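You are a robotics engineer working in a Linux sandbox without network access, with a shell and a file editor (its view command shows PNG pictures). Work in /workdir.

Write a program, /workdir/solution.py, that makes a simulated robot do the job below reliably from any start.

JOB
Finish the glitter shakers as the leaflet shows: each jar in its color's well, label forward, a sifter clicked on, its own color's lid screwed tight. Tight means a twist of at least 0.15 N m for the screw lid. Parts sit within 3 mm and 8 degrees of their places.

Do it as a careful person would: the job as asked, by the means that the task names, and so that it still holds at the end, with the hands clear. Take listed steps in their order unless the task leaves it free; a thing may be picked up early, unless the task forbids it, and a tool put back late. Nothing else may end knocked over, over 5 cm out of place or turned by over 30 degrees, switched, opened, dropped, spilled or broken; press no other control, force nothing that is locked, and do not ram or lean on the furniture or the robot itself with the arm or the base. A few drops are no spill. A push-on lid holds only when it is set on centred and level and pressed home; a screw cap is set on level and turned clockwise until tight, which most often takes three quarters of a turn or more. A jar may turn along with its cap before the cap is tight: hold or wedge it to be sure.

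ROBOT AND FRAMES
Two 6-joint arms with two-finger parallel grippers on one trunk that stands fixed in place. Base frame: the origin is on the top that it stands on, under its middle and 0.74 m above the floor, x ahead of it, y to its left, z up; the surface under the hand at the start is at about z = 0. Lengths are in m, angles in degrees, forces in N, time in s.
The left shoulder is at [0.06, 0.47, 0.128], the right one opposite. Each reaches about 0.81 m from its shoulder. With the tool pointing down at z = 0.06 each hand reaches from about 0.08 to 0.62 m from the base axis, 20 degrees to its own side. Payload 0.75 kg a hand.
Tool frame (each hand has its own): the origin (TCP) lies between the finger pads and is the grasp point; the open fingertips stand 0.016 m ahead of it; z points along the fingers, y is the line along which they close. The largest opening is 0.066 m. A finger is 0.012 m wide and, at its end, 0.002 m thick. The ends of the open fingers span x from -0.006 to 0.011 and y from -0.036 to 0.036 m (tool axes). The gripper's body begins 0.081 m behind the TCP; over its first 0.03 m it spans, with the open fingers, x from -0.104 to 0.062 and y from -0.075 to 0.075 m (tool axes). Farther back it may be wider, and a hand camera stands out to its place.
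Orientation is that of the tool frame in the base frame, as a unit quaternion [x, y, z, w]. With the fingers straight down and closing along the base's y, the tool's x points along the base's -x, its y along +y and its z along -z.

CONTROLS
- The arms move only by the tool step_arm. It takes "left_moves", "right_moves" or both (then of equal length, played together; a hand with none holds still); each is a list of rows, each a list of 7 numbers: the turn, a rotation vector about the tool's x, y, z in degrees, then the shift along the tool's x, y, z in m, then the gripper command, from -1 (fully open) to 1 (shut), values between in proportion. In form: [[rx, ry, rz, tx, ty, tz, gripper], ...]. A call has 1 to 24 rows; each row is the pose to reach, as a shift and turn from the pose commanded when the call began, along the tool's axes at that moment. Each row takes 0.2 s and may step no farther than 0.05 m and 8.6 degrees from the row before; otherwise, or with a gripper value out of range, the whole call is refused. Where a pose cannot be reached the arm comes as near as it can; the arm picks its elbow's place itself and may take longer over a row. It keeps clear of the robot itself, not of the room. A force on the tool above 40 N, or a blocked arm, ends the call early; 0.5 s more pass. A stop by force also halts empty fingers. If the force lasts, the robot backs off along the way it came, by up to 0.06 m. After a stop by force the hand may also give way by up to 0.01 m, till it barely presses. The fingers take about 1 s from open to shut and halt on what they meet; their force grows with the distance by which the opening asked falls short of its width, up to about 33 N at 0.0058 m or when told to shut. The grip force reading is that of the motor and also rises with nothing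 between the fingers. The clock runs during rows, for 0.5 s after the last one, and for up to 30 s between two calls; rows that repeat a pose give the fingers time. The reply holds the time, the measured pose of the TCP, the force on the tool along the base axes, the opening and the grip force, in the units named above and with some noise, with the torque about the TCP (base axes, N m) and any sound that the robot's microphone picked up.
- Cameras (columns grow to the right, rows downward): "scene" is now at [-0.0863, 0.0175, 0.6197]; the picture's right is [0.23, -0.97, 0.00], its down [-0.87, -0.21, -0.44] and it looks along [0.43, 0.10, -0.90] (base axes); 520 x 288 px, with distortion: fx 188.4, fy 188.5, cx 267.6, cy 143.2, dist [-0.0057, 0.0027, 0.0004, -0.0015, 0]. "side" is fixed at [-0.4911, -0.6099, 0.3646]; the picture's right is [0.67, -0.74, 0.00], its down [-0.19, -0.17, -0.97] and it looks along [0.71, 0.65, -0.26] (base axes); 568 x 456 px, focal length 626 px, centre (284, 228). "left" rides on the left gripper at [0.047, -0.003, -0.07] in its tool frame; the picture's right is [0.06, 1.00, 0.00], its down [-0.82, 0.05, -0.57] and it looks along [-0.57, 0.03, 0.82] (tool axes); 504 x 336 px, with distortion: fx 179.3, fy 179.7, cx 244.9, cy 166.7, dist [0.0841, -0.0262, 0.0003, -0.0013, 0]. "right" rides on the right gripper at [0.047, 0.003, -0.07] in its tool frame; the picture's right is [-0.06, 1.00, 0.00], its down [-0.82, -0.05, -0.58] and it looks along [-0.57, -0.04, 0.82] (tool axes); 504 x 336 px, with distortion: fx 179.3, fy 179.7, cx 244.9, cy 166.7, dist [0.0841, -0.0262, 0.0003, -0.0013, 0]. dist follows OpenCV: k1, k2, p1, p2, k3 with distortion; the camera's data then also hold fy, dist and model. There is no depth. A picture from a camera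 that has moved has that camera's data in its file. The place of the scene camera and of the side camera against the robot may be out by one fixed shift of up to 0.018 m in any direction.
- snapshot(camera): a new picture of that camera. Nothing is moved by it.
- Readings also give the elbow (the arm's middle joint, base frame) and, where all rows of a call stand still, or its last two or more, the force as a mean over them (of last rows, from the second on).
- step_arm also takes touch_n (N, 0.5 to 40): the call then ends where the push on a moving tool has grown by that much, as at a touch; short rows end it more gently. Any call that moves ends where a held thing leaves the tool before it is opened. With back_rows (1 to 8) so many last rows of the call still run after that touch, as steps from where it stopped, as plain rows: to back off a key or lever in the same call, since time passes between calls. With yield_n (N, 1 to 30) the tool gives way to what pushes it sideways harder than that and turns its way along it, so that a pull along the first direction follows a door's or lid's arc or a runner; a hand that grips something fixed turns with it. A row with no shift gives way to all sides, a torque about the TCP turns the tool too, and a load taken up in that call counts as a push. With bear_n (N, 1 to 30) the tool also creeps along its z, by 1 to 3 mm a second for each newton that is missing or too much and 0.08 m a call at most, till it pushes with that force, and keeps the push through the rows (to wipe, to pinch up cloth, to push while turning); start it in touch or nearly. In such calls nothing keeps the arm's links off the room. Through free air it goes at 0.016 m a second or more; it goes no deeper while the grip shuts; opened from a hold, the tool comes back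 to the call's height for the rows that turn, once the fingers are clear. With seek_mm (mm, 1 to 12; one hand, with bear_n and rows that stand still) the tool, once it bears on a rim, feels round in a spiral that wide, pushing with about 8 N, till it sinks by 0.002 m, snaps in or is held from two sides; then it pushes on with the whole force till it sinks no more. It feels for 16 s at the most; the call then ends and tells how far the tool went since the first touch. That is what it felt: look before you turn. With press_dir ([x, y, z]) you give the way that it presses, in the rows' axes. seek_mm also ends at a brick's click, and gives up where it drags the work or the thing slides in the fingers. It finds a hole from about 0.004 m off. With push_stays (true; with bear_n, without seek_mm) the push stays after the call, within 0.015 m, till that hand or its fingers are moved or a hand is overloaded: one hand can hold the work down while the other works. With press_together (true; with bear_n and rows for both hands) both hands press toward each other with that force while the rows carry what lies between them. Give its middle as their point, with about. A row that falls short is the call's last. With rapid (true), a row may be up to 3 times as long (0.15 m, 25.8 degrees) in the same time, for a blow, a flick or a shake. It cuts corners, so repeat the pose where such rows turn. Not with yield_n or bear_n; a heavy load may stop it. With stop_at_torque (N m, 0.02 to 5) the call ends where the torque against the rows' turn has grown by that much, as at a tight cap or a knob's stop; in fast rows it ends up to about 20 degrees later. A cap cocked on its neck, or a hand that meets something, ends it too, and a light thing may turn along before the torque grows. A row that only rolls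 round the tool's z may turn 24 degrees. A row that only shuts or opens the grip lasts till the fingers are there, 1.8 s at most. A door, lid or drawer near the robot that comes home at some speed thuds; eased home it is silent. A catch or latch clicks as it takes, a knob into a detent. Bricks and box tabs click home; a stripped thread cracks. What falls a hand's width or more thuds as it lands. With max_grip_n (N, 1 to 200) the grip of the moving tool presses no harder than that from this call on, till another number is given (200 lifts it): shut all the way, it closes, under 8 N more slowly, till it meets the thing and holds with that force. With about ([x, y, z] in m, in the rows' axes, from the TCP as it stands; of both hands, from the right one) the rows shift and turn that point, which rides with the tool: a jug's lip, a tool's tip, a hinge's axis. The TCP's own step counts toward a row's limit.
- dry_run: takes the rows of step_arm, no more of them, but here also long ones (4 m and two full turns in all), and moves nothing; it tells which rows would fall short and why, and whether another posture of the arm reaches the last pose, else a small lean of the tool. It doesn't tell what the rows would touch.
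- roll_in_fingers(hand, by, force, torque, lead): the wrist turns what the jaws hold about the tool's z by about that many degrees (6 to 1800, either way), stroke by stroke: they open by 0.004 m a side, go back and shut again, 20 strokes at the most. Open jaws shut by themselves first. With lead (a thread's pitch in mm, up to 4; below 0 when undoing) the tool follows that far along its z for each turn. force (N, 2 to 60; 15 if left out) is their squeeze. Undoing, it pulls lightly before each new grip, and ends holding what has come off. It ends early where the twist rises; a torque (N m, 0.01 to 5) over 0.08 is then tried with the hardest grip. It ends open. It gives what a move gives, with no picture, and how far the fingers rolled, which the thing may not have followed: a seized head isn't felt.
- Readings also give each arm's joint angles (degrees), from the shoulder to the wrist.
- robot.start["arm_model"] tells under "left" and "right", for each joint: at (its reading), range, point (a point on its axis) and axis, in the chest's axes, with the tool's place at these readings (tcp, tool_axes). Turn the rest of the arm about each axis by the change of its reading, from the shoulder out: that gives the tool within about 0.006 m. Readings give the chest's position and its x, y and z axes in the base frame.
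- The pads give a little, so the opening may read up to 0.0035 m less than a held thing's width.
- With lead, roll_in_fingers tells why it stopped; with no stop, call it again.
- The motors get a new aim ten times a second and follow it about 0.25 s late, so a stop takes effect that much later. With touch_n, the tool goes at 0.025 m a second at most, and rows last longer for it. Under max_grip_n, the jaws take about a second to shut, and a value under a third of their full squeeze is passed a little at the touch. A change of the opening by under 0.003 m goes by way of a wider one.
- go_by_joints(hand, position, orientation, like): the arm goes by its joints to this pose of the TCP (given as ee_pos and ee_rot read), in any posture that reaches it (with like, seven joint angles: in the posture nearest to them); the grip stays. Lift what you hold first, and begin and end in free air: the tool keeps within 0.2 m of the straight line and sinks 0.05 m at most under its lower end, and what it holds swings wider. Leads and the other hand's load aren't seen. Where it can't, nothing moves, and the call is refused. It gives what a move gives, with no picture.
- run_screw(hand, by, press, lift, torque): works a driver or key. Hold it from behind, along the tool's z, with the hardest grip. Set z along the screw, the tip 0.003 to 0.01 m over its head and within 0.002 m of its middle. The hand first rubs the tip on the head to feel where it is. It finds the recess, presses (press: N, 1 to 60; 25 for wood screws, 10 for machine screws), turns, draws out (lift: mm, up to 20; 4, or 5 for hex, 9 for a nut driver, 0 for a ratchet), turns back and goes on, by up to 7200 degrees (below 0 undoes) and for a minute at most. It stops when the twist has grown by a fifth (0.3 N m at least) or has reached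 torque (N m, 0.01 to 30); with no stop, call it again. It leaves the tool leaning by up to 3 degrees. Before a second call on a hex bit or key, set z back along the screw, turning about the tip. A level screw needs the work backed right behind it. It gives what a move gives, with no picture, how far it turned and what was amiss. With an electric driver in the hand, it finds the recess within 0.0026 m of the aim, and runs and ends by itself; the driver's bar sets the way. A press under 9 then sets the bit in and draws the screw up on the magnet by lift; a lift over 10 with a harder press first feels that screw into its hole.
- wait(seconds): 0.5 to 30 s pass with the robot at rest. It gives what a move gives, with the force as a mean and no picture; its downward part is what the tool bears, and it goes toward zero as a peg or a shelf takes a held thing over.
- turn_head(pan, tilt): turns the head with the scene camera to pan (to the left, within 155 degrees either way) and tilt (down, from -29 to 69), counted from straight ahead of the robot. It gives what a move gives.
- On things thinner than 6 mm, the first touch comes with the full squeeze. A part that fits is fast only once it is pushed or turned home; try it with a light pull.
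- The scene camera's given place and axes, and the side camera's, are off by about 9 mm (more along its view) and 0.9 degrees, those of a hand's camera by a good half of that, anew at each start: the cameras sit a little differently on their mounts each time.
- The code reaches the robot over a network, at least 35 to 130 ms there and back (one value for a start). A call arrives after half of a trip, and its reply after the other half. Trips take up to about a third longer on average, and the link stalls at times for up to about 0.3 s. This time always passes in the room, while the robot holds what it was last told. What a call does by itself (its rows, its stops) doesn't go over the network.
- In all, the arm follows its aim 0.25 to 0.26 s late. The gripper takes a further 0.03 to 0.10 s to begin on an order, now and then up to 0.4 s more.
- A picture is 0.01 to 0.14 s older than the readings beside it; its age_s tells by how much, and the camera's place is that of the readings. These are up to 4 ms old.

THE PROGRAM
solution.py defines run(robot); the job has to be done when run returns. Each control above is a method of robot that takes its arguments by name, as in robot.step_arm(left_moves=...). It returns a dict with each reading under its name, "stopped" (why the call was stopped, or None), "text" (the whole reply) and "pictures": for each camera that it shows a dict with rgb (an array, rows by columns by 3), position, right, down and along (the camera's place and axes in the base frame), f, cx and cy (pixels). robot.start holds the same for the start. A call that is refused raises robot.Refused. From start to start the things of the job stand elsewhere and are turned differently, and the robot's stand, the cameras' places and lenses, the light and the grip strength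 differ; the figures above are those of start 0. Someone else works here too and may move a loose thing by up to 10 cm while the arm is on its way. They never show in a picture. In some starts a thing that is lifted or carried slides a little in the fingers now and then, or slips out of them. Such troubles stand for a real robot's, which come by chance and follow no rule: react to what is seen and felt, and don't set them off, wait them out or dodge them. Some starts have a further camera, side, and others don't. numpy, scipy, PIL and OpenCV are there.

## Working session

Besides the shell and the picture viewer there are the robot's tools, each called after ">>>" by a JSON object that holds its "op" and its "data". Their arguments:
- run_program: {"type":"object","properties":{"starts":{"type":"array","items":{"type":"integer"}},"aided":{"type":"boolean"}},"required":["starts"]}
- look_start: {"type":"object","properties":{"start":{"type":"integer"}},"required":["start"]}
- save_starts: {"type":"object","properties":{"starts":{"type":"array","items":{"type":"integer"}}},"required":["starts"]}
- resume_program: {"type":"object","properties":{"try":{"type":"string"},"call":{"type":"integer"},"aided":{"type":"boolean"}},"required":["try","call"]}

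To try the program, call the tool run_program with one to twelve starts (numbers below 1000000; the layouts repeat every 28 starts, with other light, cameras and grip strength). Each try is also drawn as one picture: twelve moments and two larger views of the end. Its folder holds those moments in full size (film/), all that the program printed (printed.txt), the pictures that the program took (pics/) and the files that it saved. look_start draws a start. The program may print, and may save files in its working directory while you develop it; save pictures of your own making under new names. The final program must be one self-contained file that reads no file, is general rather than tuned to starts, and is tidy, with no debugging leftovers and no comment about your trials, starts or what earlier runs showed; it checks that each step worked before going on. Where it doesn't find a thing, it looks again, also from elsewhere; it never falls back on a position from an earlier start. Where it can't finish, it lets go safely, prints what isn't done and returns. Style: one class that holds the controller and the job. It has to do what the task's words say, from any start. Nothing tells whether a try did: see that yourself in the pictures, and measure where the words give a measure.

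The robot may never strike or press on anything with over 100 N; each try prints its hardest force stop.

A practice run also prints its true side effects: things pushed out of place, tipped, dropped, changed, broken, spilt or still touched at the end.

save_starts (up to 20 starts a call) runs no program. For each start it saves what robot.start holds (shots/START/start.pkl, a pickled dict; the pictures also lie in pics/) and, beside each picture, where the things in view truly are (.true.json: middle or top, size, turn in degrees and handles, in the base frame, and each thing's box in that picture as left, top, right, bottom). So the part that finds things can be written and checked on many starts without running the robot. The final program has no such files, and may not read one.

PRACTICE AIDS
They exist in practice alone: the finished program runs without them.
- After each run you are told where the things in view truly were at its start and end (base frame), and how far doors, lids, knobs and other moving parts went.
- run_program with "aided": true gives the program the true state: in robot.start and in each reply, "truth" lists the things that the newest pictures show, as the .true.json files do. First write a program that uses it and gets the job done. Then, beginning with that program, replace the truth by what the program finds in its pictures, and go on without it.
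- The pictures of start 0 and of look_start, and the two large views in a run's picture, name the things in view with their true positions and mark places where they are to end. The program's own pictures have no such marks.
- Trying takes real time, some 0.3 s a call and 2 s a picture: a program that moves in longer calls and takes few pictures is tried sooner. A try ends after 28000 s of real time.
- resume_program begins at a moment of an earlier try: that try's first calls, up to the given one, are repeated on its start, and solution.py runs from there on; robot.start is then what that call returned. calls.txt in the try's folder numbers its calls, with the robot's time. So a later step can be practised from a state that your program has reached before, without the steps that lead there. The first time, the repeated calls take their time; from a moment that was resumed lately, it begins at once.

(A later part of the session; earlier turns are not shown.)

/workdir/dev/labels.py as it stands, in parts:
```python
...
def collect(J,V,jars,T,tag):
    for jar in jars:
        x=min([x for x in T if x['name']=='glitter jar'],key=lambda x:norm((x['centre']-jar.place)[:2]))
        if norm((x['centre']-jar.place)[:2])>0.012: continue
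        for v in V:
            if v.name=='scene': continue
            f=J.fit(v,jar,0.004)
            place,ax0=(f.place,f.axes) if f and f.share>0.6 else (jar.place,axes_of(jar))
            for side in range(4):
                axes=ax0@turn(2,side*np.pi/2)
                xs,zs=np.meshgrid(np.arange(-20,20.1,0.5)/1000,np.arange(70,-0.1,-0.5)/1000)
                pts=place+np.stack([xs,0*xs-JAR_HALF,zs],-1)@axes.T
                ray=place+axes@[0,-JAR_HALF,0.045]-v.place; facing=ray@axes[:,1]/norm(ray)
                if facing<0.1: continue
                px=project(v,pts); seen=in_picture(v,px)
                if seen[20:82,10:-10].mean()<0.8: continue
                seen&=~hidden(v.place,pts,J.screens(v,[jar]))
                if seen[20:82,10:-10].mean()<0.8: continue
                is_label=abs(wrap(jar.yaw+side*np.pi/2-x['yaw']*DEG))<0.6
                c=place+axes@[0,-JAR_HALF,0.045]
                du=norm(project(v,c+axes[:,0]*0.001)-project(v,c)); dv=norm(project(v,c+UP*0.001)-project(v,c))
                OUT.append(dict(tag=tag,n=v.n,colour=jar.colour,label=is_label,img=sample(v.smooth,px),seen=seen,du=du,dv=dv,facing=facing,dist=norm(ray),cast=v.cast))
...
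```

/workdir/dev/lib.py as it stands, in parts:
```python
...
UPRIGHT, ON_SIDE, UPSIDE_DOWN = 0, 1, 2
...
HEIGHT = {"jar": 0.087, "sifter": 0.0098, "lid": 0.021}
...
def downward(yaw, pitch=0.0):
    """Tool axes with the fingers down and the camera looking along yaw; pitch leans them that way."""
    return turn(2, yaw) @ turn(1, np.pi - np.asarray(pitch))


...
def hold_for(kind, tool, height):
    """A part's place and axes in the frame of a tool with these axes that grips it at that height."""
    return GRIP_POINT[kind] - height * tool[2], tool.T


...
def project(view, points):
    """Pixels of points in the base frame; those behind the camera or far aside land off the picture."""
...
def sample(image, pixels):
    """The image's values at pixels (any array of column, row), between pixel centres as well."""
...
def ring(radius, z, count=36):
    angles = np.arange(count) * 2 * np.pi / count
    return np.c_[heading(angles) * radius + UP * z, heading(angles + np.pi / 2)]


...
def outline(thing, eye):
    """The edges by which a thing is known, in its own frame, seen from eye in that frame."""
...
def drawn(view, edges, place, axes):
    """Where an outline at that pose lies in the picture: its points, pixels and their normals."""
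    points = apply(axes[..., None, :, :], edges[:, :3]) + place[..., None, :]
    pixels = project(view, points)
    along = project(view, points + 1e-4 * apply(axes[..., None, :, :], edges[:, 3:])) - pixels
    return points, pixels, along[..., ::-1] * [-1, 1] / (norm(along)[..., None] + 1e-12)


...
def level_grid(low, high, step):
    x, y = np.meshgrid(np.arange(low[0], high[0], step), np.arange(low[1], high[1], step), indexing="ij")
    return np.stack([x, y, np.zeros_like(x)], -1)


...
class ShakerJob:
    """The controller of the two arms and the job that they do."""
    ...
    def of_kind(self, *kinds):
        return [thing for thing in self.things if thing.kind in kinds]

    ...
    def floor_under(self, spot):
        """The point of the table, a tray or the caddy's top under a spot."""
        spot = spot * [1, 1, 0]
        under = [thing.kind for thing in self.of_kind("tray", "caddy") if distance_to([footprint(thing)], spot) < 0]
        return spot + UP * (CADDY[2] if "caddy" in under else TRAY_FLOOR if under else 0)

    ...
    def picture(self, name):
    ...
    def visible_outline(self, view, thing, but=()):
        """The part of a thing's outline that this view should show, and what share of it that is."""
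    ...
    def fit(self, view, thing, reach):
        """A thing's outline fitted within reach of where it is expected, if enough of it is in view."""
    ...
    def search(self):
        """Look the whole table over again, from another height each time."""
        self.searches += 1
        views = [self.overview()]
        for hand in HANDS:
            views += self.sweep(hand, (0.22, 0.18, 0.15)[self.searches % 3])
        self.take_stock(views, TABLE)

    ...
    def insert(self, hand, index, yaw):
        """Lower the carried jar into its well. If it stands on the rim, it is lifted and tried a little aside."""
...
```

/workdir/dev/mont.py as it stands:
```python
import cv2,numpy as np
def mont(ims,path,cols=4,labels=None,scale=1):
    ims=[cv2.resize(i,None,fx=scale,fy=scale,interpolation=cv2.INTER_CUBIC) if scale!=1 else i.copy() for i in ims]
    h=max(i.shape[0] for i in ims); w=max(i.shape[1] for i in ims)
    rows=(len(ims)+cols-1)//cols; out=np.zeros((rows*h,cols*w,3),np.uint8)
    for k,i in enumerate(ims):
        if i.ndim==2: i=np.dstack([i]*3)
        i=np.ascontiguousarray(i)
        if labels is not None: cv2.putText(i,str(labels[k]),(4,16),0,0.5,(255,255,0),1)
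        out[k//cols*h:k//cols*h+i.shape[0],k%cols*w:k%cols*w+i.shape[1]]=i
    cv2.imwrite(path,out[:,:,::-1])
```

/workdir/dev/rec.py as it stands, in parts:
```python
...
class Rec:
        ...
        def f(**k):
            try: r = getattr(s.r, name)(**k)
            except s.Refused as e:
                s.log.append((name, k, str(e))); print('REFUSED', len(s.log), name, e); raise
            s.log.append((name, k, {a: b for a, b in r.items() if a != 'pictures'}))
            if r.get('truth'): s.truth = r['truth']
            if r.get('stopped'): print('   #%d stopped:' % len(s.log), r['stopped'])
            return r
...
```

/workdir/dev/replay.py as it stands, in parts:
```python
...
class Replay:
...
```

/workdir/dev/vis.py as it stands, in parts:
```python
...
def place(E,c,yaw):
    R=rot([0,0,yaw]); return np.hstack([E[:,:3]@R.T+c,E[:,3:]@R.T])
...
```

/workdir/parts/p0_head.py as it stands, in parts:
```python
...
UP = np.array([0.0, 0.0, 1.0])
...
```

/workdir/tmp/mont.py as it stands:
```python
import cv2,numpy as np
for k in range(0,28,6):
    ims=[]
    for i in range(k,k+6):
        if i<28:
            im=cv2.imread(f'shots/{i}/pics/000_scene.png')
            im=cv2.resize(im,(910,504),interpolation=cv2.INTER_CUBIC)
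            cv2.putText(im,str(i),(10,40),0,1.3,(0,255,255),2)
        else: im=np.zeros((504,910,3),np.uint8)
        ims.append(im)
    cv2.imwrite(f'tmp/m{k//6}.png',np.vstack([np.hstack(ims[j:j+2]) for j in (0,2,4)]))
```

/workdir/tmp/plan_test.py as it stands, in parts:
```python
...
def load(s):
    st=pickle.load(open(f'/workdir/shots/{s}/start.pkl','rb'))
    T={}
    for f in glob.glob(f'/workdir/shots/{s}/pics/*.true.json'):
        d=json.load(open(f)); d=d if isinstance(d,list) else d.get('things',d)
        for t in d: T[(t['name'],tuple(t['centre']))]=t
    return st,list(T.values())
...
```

View /workdir/tmp/a.png

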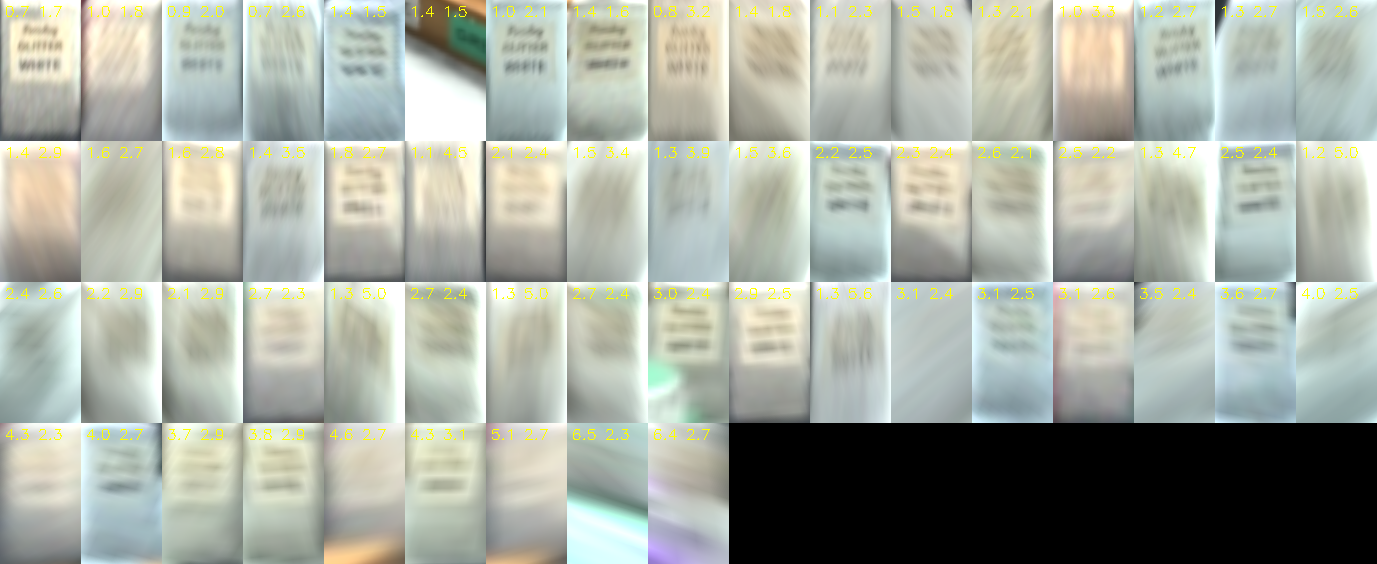

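View /workdir/tmp/b.png

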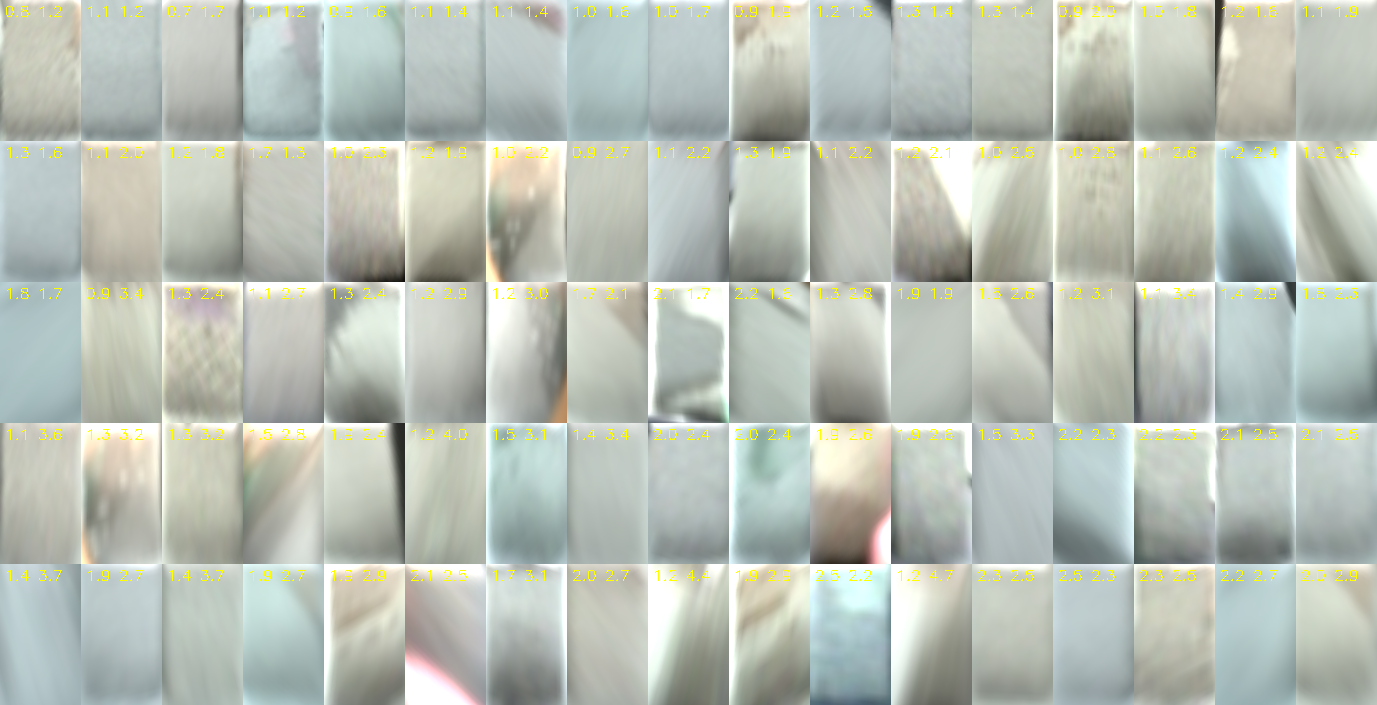

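```bash
cd /workdir && export OMP_NUM_THREADS=1 && cat > tmp/txt.py <<'E'
import pickle,sys,numpy as np,cv2
sys.path.insert(0,'/workdir/dev')
from mont import *
np.set_printoptions(precision=2, suppress=True, linewidth=200)
S=pickle.load(open('/workdir/tmp/sides.pkl','rb'))
ims=[]
for c in('white','pink','green','purple'):
    W=sorted([s for s in S if s['colour']==c and s['label']],key=lambda s:-s['du']**.5*s['dv'])[:8]
    ims+=[np.clip(s['img']*200/np.percentile(s['img'],90),0,255).astype(np.uint8) for s in W]
    for s in W[:5]:
        p=np.log(s['img'][:,24:57].mean((1,2))+12); q=p-cv2.GaussianBlur(p[:,None],(0,0),8)[:,0]
        m=[k for k in range(10,90) if q[k]==q[k-8:k+9].min() and q[k]<-0.01]
        print(c,'%.1f'%(1/s['dv']),[(70-k/2,round(float(q[k]),2)) for k in m])
mont(ims,'/workdir/tmp/a.png',8,scale=2)
E
python3 tmp/txt.py
```

```text
white 1.7 [(64.0, -0.05), (55.0, -0.11), (47.0, -0.09), (38.0, -0.14), (27.0, -0.04)]
white 1.5 [(62.0, -0.09), (52.5, -0.09), (44.5, -0.09), (35.0, -0.13)]
white 1.5 [(48.5, -0.08)]
white 1.8 [(62.5, -0.03)]
white 1.6 [(55.5, -0.14), (47.5, -0.09), (38.5, -0.18)]
pink 1.2 [(53.5, -0.07), (46.0, -0.03), (36.5, -0.17)]
pink 1.4 [(61.5, -0.01), (54.5, -0.14), (47.0, -0.11), (37.5, -0.23), (26.0, -0.02)]
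pink 1.4 [(54.0, -0.01), (36.0, -0.08)]
pink 1.6 [(61.5, -0.07), (54.5, -0.14), (47.0, -0.11), (37.5, -0.27), (26.5, -0.05)]
pink 1.6 [(62.0, -0.04), (53.5, -0.05), (46.5, -0.04), (36.5, -0.18)]
green 1.5 [(55.0, -0.04), (37.0, -0.16)]
green 1.5 [(61.5, -0.04), (54.0, -0.11), (47.0, -0.07), (37.0, -0.26), (25.5, -0.02)]
green 1.4 [(62.5, -0.18), (55.0, -0.11), (48.0, -0.1), (38.0, -0.28), (27.5, -0.08)]
green 1.9 [(36.5, -0.07)]
green 1.5 [(36.5, -0.01)]
purple 0.8 [(61.5, -0.15), (55.0, -0.22), (47.5, -0.1), (38.0, -0.25), (27.5, -0.14)]
purple 1.4 [(62.0, -0.07), (54.5, -0.12), (47.5, -0.08), (37.5, -0.23), (26.5, -0.06)]
purple 1.2 [(55.0, -0.13), (48.0, -0.11), (38.0, -0.23), (27.5, -0.05)]
purple 1.7 [(55.0, -0.07), (47.5, -0.05), (37.5, -0.22), (25.5, -0.04)]
purple 1.9 [(54.5, -0.14), (47.0, -0.08), (37.5, -0.23), (26.0, -0.02)]
```

View /workdir/tmp/a.png

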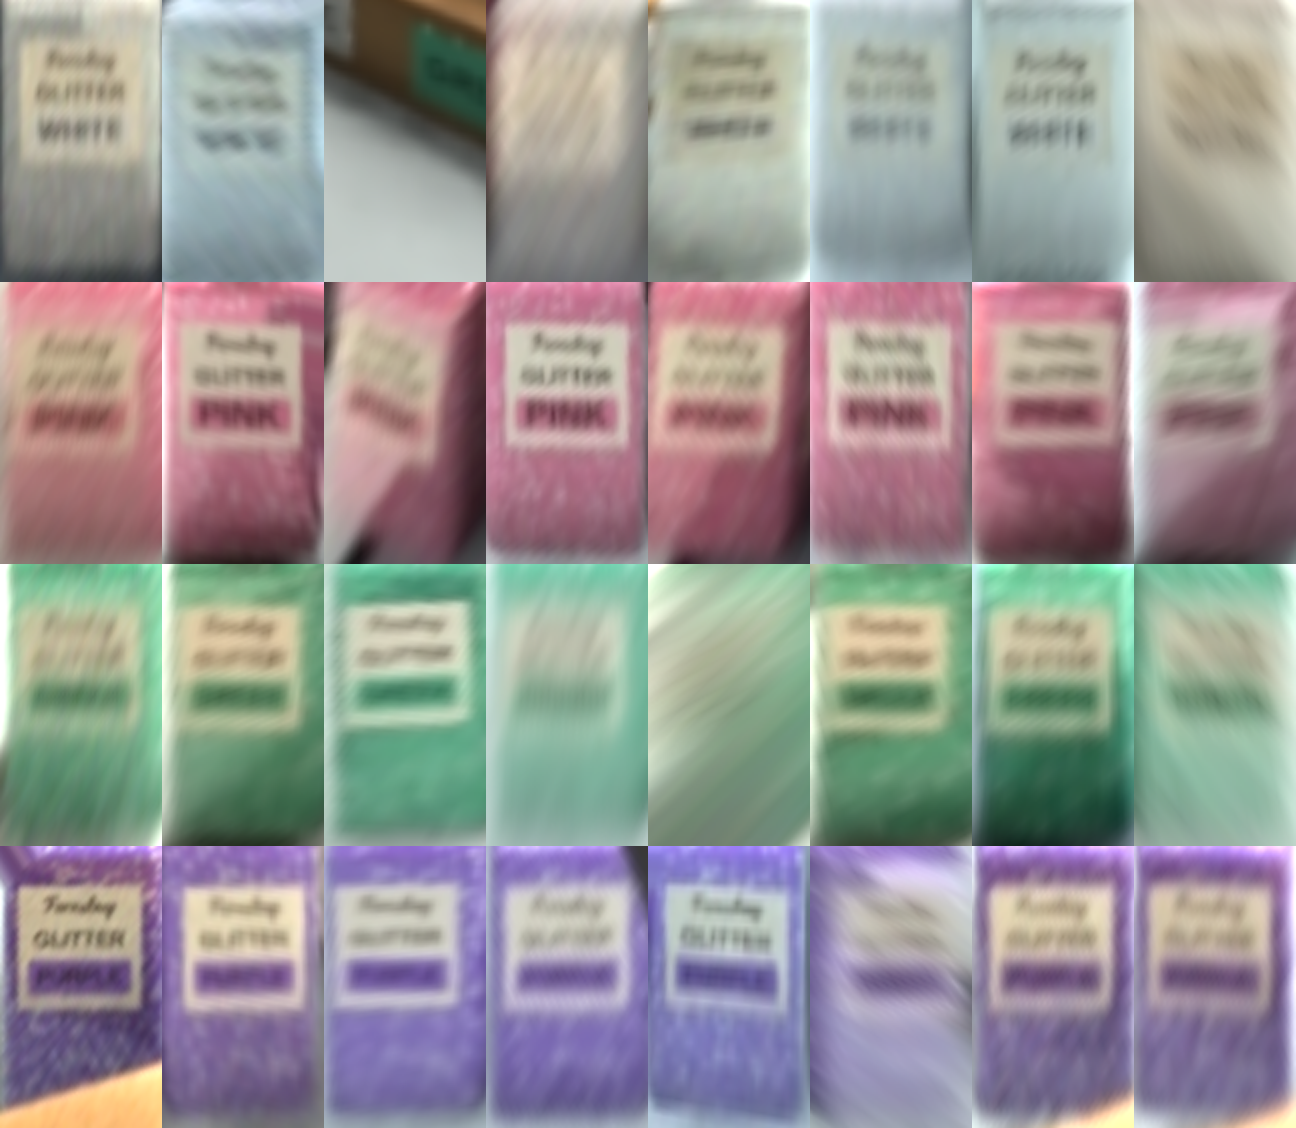

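```bash
cd /workdir && export OMP_NUM_THREADS=1 && sed -i 's|du=norm(project(v,c+axes\[:,0\]\*0.001)-project(v,c)); dv=norm(project(v,c+UP\*0.001)-project(v,c))|a=project(v,c+axes[:,0]*0.001)-project(v,c); b=project(v,c+UP*0.001)-project(v,c); du=norm(a); dv=abs(a[0]*b[1]-a[1]*b[0])/du|' dev/labels.py && python3 dev/labels.py && cat > tmp/txt.py <<'E'
import pickle,sys,numpy as np,cv2
np.set_printoptions(precision=2, suppress=True, linewidth=200)
S=pickle.load(open('/workdir/tmp/sides.pkl','rb'))
def text(s):
    p=np.log(s['img'][:,22:59].mean((1,2))+12)
    L=lambda z:p[np.round((70-z)*2).astype(int)]
    sh=np.arange(-2.5,2.6,.5)
    d1=np.minimum(L(32+sh),L(42.5+sh))-L(37.5+sh); 
    d1=(L(32.5+sh)+L(42.5+sh))/2-L(37.5+sh); d2=(L(42.5+sh)+L(51+sh))/2-L(47+sh); d3=(L(51+sh)+L(58.5+sh))/2-L(54.5+sh)
    return np.minimum(d1,d2+d3).max()
def tint(c): l=np.log(c+12); return l[...,[0,2]]-l[...,1:2]
LT={"pink": [-0.3, -0.22], "white": [0.045, -0.078], "green": [0.4, 0.0], "purple": [-0.08, -0.4]}
def tn(s):
    t=tint(s['img']); w=np.array(LT[s['colour']]); return (np.median(t[26:55,18:63].reshape(-1,2),0)-np.median(t[92:119,18:63].reshape(-1,2),0))@w/(w@w)
for cue in(text,tn):
  for cols in(['white'],['pink','green','purple']):
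    for lo,hi in((0,1.8),(1.8,2.2),(2.2,2.6),(2.6,3),(3,3.6),(3.6,4.5)):
        W=[s for s in S if s['colour'] in cols and lo<1/s['dv']<=hi and s['du']>0.3]
        a=np.sort([cue(s) for s in W if s['label']]); b=np.sort([cue(s) for s in W if not s['label']])
        print(cue.__name__,cols[0],(lo,hi),'label',len(a),np.round(a[:5],3).tolist(),'med %.3f'%np.median(a),'blank',len(b),np.round(b[-4:],3).tolist())
E
python3 tmp/txt.py
```

```text
910
text white (0, 1.8) label 3 [0.032999999821186066, 0.2590000033378601, 0.3109999895095825] med 0.259 blank 10 [0.003000000026077032, 0.003000000026077032, 0.007000000216066837, 0.009999999776482582]
text white (1.8, 2.2) label 2 [0.16500000655651093, 0.25699999928474426] med 0.211 blank 10 [-0.0010000000474974513, -0.0010000000474974513, 0.0, 0.004999999888241291]
text white (2.2, 2.6) label 8 [0.06800000369548798, 0.09300000220537186, 0.1979999989271164, 0.22200000286102295, 0.24500000476837158] med 0.234 blank 28 [0.004999999888241291, 0.006000000052154064, 0.00800000037997961, 0.00800000037997961]
text white (2.6, 3) label 6 [0.029999999329447746, 0.029999999329447746, 0.04699999839067459, 0.09399999678134918, 0.13500000536441803] med 0.071 blank 20 [-0.0010000000474974513, -0.0010000000474974513, -0.0, -0.0]
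text white (3, 3.6) label 8 [-0.0020000000949949026, 0.028999999165534973, 0.03200000151991844, 0.039000000804662704, 0.0560000017285347] med 0.047 blank 17 [0.0, 0.0010000000474974513, 0.0020000000949949026, 0.004000000189989805]
text white (3.6, 4.5) label 5 [0.009999999776482582, 0.028999999165534973, 0.052000001072883606, 0.06700000166893005, 0.07100000232458115] med 0.052 blank 9 [-0.003000000026077032, -0.0020000000949949026, -0.0020000000949949026, -0.0020000000949949026]
text pink (0, 1.8) label 9 [0.36000001430511475, 0.39800000190734863, 0.414000004529953, 0.4230000078678131, 0.43700000643730164] med 0.437 blank 40 [0.014999999664723873, 0.01600000075995922, 0.017000000923871994, 0.020999999716877937]
text pink (1.8, 2.2) label 12 [0.0010000000474974513, 0.14100000262260437, 0.1720000058412552, 0.19300000369548798, 0.21799999475479126] med 0.273 blank 25 [0.010999999940395355, 0.01600000075995922, 0.019999999552965164, 0.019999999552965164]
text pink (2.2, 2.6) label 20 [0.0020000000949949026, 0.007000000216066837, 0.017000000923871994, 0.017000000923871994, 0.02199999988079071] med 0.082 blank 100 [0.014000000432133675, 0.01600000075995922, 0.017999999225139618, 0.03200000151991844]
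text pink (2.6, 3) label 21 [-0.02199999988079071, -0.020999999716877937, 0.0, 0.03099999949336052, 0.03500000014901161] med 0.091 blank 66 [0.00800000037997961, 0.014000000432133675, 0.01600000075995922, 0.023000000044703484]
text pink (3, 3.6) label 14 [-0.04399999976158142, -0.03700000047683716, -0.02199999988079071, -0.017999999225139618, -0.01600000075995922] med 0.002 blank 48 [0.008999999612569809, 0.008999999612569809, 0.013000000268220901, 0.014000000432133675]
text pink (3.6, 4.5) label 9 [-0.04699999839067459, -0.041999999433755875, -0.026000000536441803, -0.017999999225139618, -0.017000000923871994] med -0.017 blank 53 [0.0010000000474974513, 0.003000000026077032, 0.004000000189989805, 0.017999999225139618]
tn white (0, 1.8) label 3 [1.191, 1.298, 2.323] med 1.298 blank 10 [0.048, 0.059, 0.085, 0.156]
tn white (1.8, 2.2) label 2 [1.042, 1.079] med 1.060 blank 10 [0.002, 0.018, 0.064, 0.068]
tn white (2.2, 2.6) label 8 [0.947, 0.979, 1.021, 1.089, 1.102] med 1.096 blank 28 [1.023, 1.178, 1.423, 1.777]
tn white (2.6, 3) label 6 [0.943, 0.994, 1.02, 1.118, 1.164] med 1.069 blank 20 [0.264, 0.376, 0.454, 0.466]
tn white (3, 3.6) label 8 [0.847, 0.853, 0.883, 0.91, 0.925] med 0.917 blank 17 [0.154, 0.455, 0.506, 0.7]
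tn white (3.6, 4.5) label 5 [0.824, 0.858, 0.942, 1.03, 1.13] med 0.942 blank 9 [0.013, 0.033, 0.034, 0.077]
tn pink (0, 1.8) label 9 [1.056, 1.103, 1.108, 1.118, 1.135] med 1.135 blank 40 [-0.034, 0.002, 0.026, 0.112]
tn pink (1.8, 2.2) label 12 [0.951, 0.985, 0.99, 1.022, 1.042] med 1.081 blank 25 [0.051, 0.082, 0.083, 0.245]
tn pink (2.2, 2.6) label 20 [0.598, 0.745, 0.874, 0.895, 0.949] med 1.102 blank 100 [0.111, 0.115, 0.133, 0.135]
tn pink (2.6, 3) label 21 [0.531, 0.716, 0.741, 0.811, 0.846] med 1.026 blank 66 [0.061, 0.109, 0.11, 0.111]
tn pink (3, 3.6) label 14 [0.554, 0.646, 0.679, 0.686, 0.755] med 0.818 blank 48 [0.033, 0.073, 0.122, 0.155]
tn pink (3.6, 4.5) label 9 [0.324, 0.443, 0.493, 0.539, 0.59] med 0.590 blank 53 [0.197, 0.223, 0.264, 0.481]
```

```bash
cd /workdir && export OMP_NUM_THREADS=1
cat > dev/held.py <<'E'
"""Views of run 010 at see_load/locate moments with the model state of the checkpoint before."""
import sys,re; sys.path.insert(0,'/workdir/dev')
exec(open('/workdir/dev/lib.py').read())
from replay import *
from mont import mont
np.set_printoptions(precision=2, suppress=True, linewidth=200)
def moment(R,n,after=False):
    fs=sorted(glob.glob(R.run+'/state*.pkl')); f=[f for f in fs if int(f[-8:-4])<n][-1] if not after else ([f for f in fs if int(f[-8:-4])>=n] or fs[-1:])[0]
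    J=ShakerJob(R); vars(J).update(pickle.load(open(f,'rb')))
    for name,k,r in R.log[:n]:
        if not isinstance(r,str) and 'left_ee_pos' in r: J.state=r
    R.n=n-1; return J,J.picture(R.log[n-1][1]['camera'])
def truth_at(R,n): return R.log[n-1][2].get('truth') or []
def crop(v,pts,centre,half=60,scale=4,cols=((255,0,0),(0,255,0),(255,255,0))):
    c=np.round(project(v,centre)).astype(int); M=np.array([[scale,0,(half-c[0])*scale],[0,scale,(half-c[1])*scale]],float)
    im=cv2.warpAffine(v.smooth,M,(2*half*scale,)*2,flags=cv2.INTER_CUBIC); im=np.clip(im*230/np.percentile(im,92),0,255).astype(np.uint8)
    for P,col in zip(pts,cols):
        for p in project(v,P)@M[:,:2].T+M[:,2]: cv2.circle(im,tuple(p.round().astype(int).tolist()),1,col,-1)
    return im
def events(R,pat):
    kind=None; out=[]
    for l in open(R.run+'/out.txt'):
        m=re.search(r'TAKE (\w{3})\w* (\w+) for \w+ gap \d+ h ([\d.]+)',l)
        if m: kind={'jar':'jar','sif':'sifter','lid':'lid'}[m[1]]; h=float(m[3])/1000
        if re.search(pat,l) and kind: out.append((int(l[1:].split()[0]),kind,h,l))
    return out
E
cat > tmp/h1.py <<'E'
exec(open('/workdir/dev/held.py').read())
ims=[];lab=[]
for s in (61,75,57):
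    R=Replay(f'010_start{s}'); seen=set(); ev=events(R,' load '); last=-99
    for n,kind,h,l in ev:
        if kind=='jar' or n-last<25 or sum(x.startswith(f'{s} {kind}') for x in lab)>=2: last=n; continue
        last=n; J,v=moment(R,n); hold=hold_for(kind,downward(0),h); place,axes=v.tool
        foot,fr=place+axes@hold[0],axes@hold[1]
        e=outline(Record(kind=kind,tip=ON_SIDE),(v.place-foot)@fr)
        ims.append(crop(v,[drawn(v,e,foot,fr)[0]],foot+fr[:,2]*HEIGHT[kind]/2,62,3)); lab.append(f'{s} {kind} {n}')
mont(ims,'/workdir/tmp/a.png',4,labels=lab)
E
python3 tmp/h1.py
```

```text
(no output)
```

View /workdir/tmp/a.png

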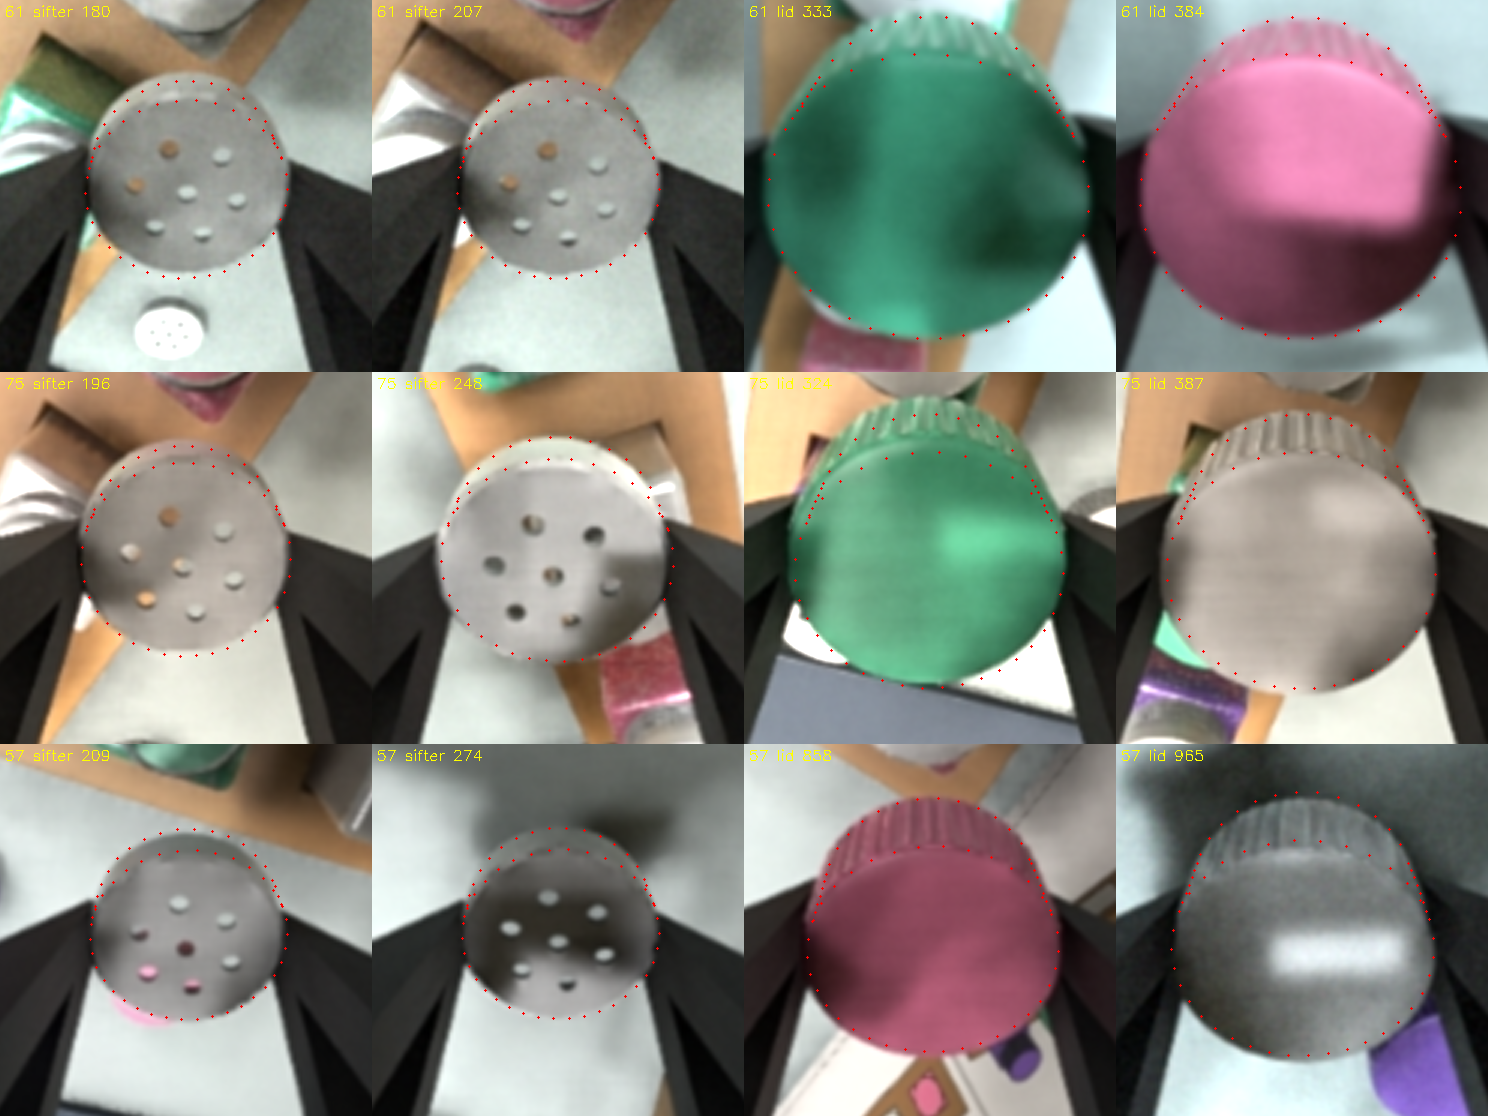

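```bash
cd /workdir && export OMP_NUM_THREADS=1 && cat > tmp/h2.py <<'E'
exec(open('/workdir/dev/held.py').read())
ims=[];lab=[]
for s in (61,75,57):
    R=Replay(f'010_start{s}'); ev=events(R,' locate jar'); last=-99; c=0
    for n,kind,h,l in ev:
        if kind!='sifter' or n-last<20 or c>=4 or R.log[n-1][0]!='snapshot': last=n; continue
        last=n; c+=1; J,v=moment(R,n); jar=[j for j in J.of_kind('jar') if j.colour[:2]==l.split()[3][3:5]][0]
        f=J.fit(v,jar,0.016); e,_=J.visible_outline(v,jar)
        if f is None: continue
        ims.append(crop(v,[drawn(v,e,f.place,f.axes)[0]],f.place+UP*0.07,46,4)); lab.append(f'{s} {n} {f.share:.2f} z{f.place[2]*1e3:.1f}')
mont(ims,'/workdir/tmp/a.png',4,labels=lab)
E
python3 tmp/h2.py
```

```text
(no output)
```

View /workdir/tmp/a.png

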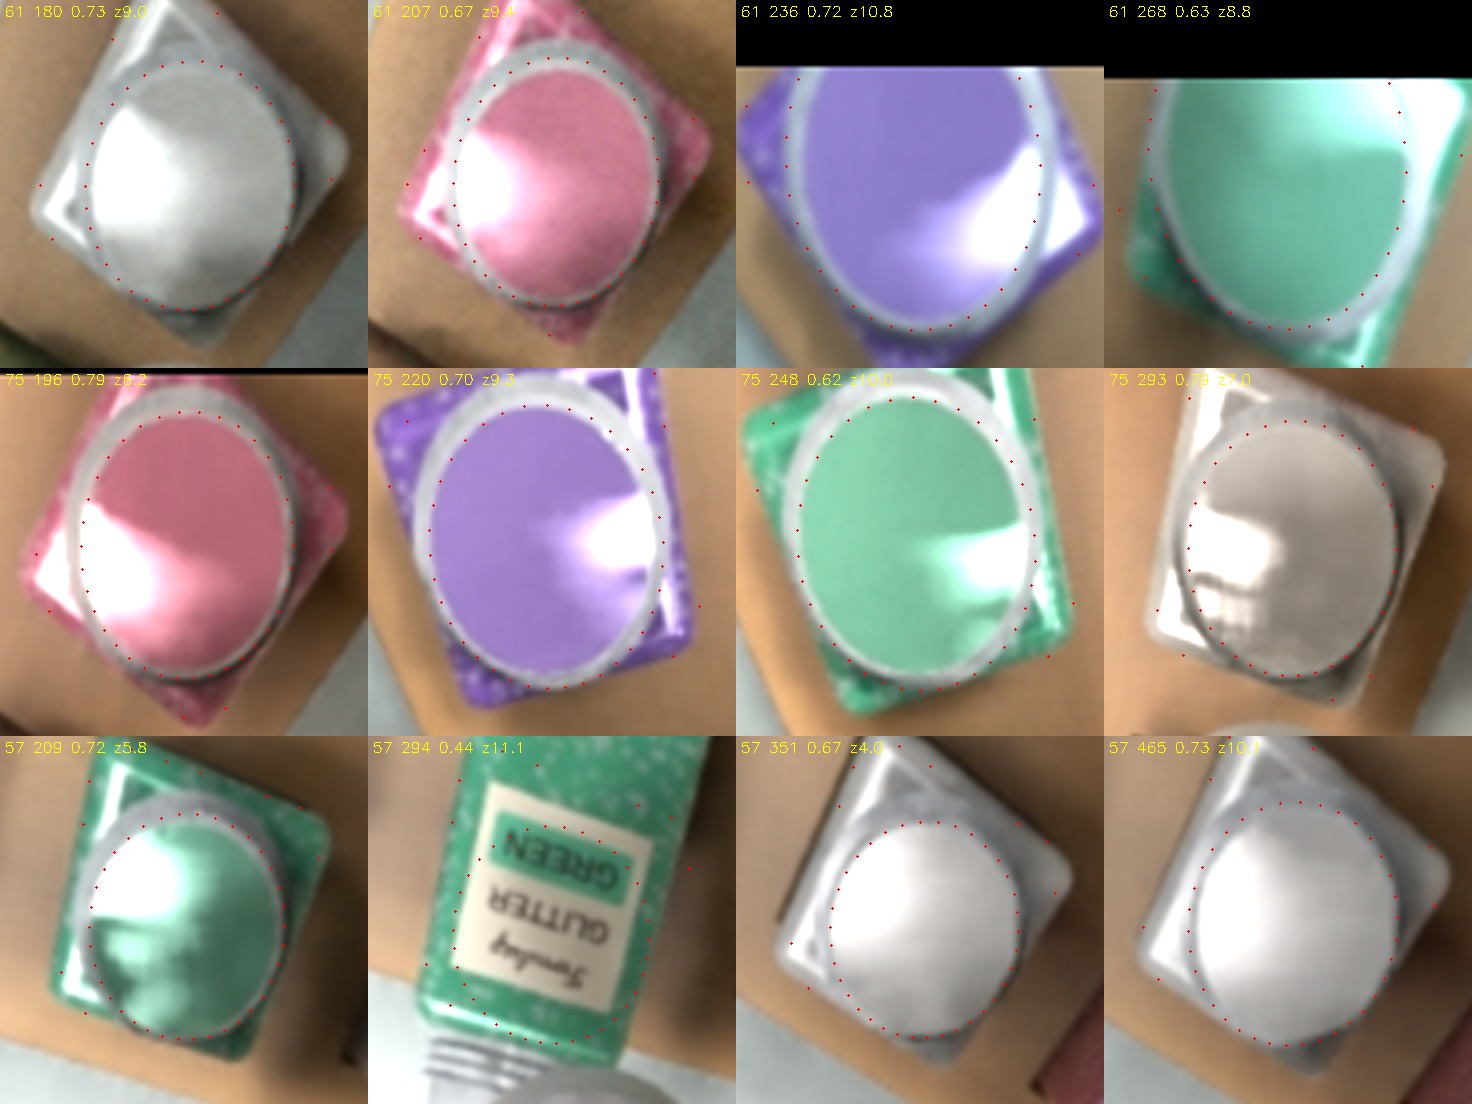

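```bash
cd /workdir && export OMP_NUM_THREADS=1 && sed -n 75,125p runs/010_start57/out.txt | cut -c1-170; cat > tmp/h3.py <<'E'
exec(open('/workdir/dev/held.py').read())
ims=[];lab=[]
for s in (61,75,57):
    R=Replay(f'010_start{s}'); ev=events(R,' locate jar'); last=-99; c={'jar':0,'sifter':0,'lid':9}
    for n,kind,h,l in ev:
        if n-last<15 or c[kind]>=3 or R.log[n-1][0]!='snapshot' or n in(294,): last=n; continue
        last=n; c[kind]+=1; J,v=moment(R,n); jar=[j for j in J.of_kind('jar') if j.colour[:2]==l.split()[3][3:5]][0]
        f=J.fit(v,jar,0.016)
        if f is None: continue
        z=(0.01 if kind=='sifter' else J.floor_under(jar.place)[2])+0.087
        top=f.place+UP*0.087; top=v.place+(top-v.place)*(z-v.place[2])/(top[2]-v.place[2])
        g=level_grid([-.025,-.025],[.025,.025],0.0002); im=sample(v.smooth,project(v,top+g)); im=np.clip(im*230/np.percentile(im,92),0,255).astype(np.uint8)
        for r,col in((.014,(255,0,0)),(.016,(0,0,255)),(.018,(255,255,0))):
            for p in ring(r,0,24)[:,:2]: cv2.circle(im,(int(p[1]/.0002+125.5),int(p[0]/.0002+125.5)),1,col,-1)
        ims.append(im); lab.append(f'{s} {n} {kind} {v.place[2]-z:.3f}')
mont(ims,'/workdir/tmp/a.png',6,labels=lab)
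E
python3 tmp/h3.py
```

```text
#229 330s   lower [-6.] off [-2.19 -1.49 -2.39] Fz 8.1 
#230 330s   lower [-9.] off [-2.51 -1.56 -3.87] Fz 9.0 
#231 331s   lower [-12.] off [-3.17 -1.75 -4.82] Fz 13.3 
#232 332s   lower [-15.] off [-3.25 -2.04 -5.33] Fz 14.7 
#233 333s   lower [-18.] off [-3.25 -2.01 -5.64] Fz 20.7 
#234 334s   lower [-21.] off [-3.55 -1.93 -7.64] Fz 20.7 
#236 335s   load  foot [-0.53  0.1  -0.49] pinch [-0.25  0.11 -0.37] turn [ 0.01 -3.01  0.01]
#236 335s   locate jargr False 0.57 [0. 0. 0.] z 4.9
Trying again, as the green jar isn't where it was.
#236 335s TROUBLE the green jar isn't where it was
#246 352s   locate cad True 0.80 [ 0.   -4.38 -0.03] z -0.0
#246 352s   locate tra True 0.91 [ 0.44 -2.35  0.  ] z -0.0
#246 352s   locate tra True 1.00 [0.01 0.12 0.  ] z -0.1
#246 352s   stock 4 sif(279,-220) lidgr(343,-263) sif(290,-330) lidpi(247,-77) sif(100,-184) lidpu(146,-64) lidwh(-1,-206)
#246 352s DELIVER 2
#246 352s STAND sif [ 60. 150.   0.]
#249 362s   load  foot [-0.5  -0.55  3.41] pinch [-0.48 -0.55  3.41] turn [-0.05 -0.16 -0.01]
#251 364s   lower [10. -2.] off [-0.14 -1.15 -1.2 ] Fz 2.6 
#254 367s TAKE sif left for 2 gap 54 h 2.5 pitch 0 [ 60. 150.   0.]
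#257 374s   locate sif True 0.94 [ 1.1  -1.55 -3.39] z -3.4
#264 380s   lower [12.25  1.  ] off [0.95 0.34 1.15] Fz 8.7 
#271 386s   shut True 33.9 gf 20 
#272 387s DELIVER 2
#272 387s STAND sif [ 60. 150.   0.]
#274 388s   load  foot [-0.59 -0.27  1.33] pinch [ 0.39 -0.27  1.62] turn [ -0.03 -16.21  -0.02]
#276 390s   lower [10. -2.] off [-1.49 -0.15 -2.18] Fz 10.0 
#279 393s TAKE sif left for 2 gap 54 h 2.5 pitch 0 [ 60. 150.   0.]
#282 396s   locate sif True 0.97 [ 0.83 -1.22 -1.85] z -1.8
#286 399s   lower [12.25  1.  ] off [-0.95 -0.79  0.19] Fz 0.6 
#291 404s   shut True 33.9 gf 20 
#292 405s DELIVER 2
#294 407s   load  foot [-0.39 -0.34  0.89] pinch [-0.38 -0.34  0.89] turn [-0.02 -0.25 -0.  ]
#294 407s   locate jargr False 0.47 [0. 0. 0.] z 10.0
Trying again, as the green jar isn't where it was.
#294 407s TROUBLE the green jar isn't where it was
#304 425s   locate cad True 0.87 [ 0.09 -0.18  0.04] z 0.0
#304 425s   locate tra True 0.87 [ 0.   0.1 -0. ] z -0.0
#304 425s   locate tra True 1.00 [ 0.17 -0.13 -0.  ] z -0.1
#304 425s   stock 4 sif(279,-220) lidgr(343,-263) sif(290,-330) lidpi(248,-77) sif(99,-184) lidpu(146,-63) lidwh(-1,-205)
#304 425s DELIVER 2
#306 429s   load  foot [-1.01  0.    1.21] pinch [-0.17 -0.    1.42] turn [ -0.03 -15.59  -0.01]
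#306 429s   locate jargr True 0.60 [ 0.43 -9.77  1.45] z 11.5
#311 435s   lower [-3.] off [-0.18  1.3   2.16] Fz 0.0 
#312 436s   lower [-6.] off [-2.2   0.2  -5.07] Fz 0.4 
#313 436s   lower [-9.] off [-2.34  0.04 -7.52] Fz 0.5 
#314 437s   lower [-12.] off [ -3.66  -0.2  -10.06] Fz 1.7 
#315 438s   lower [-15.] off [ -4.04   0.12 -11.41] Fz 0.6 
#316 439s   lower [-18.] off [ -5.62  -0.23 -13.48] Fz 6.9 
#317 440s   lower [-21.] off [ -5.62  -0.2  -13.79] Fz 6.9 
#318 440s   lower [-24.] off [ -6.85  -0.18 -15.42] Fz 9.2 
#320 442s   load  foot [-0.24  0.28 -0.75] pinch [-0.22  0.28 -0.75] turn [-0.01 -0.21 -0.  ]
```

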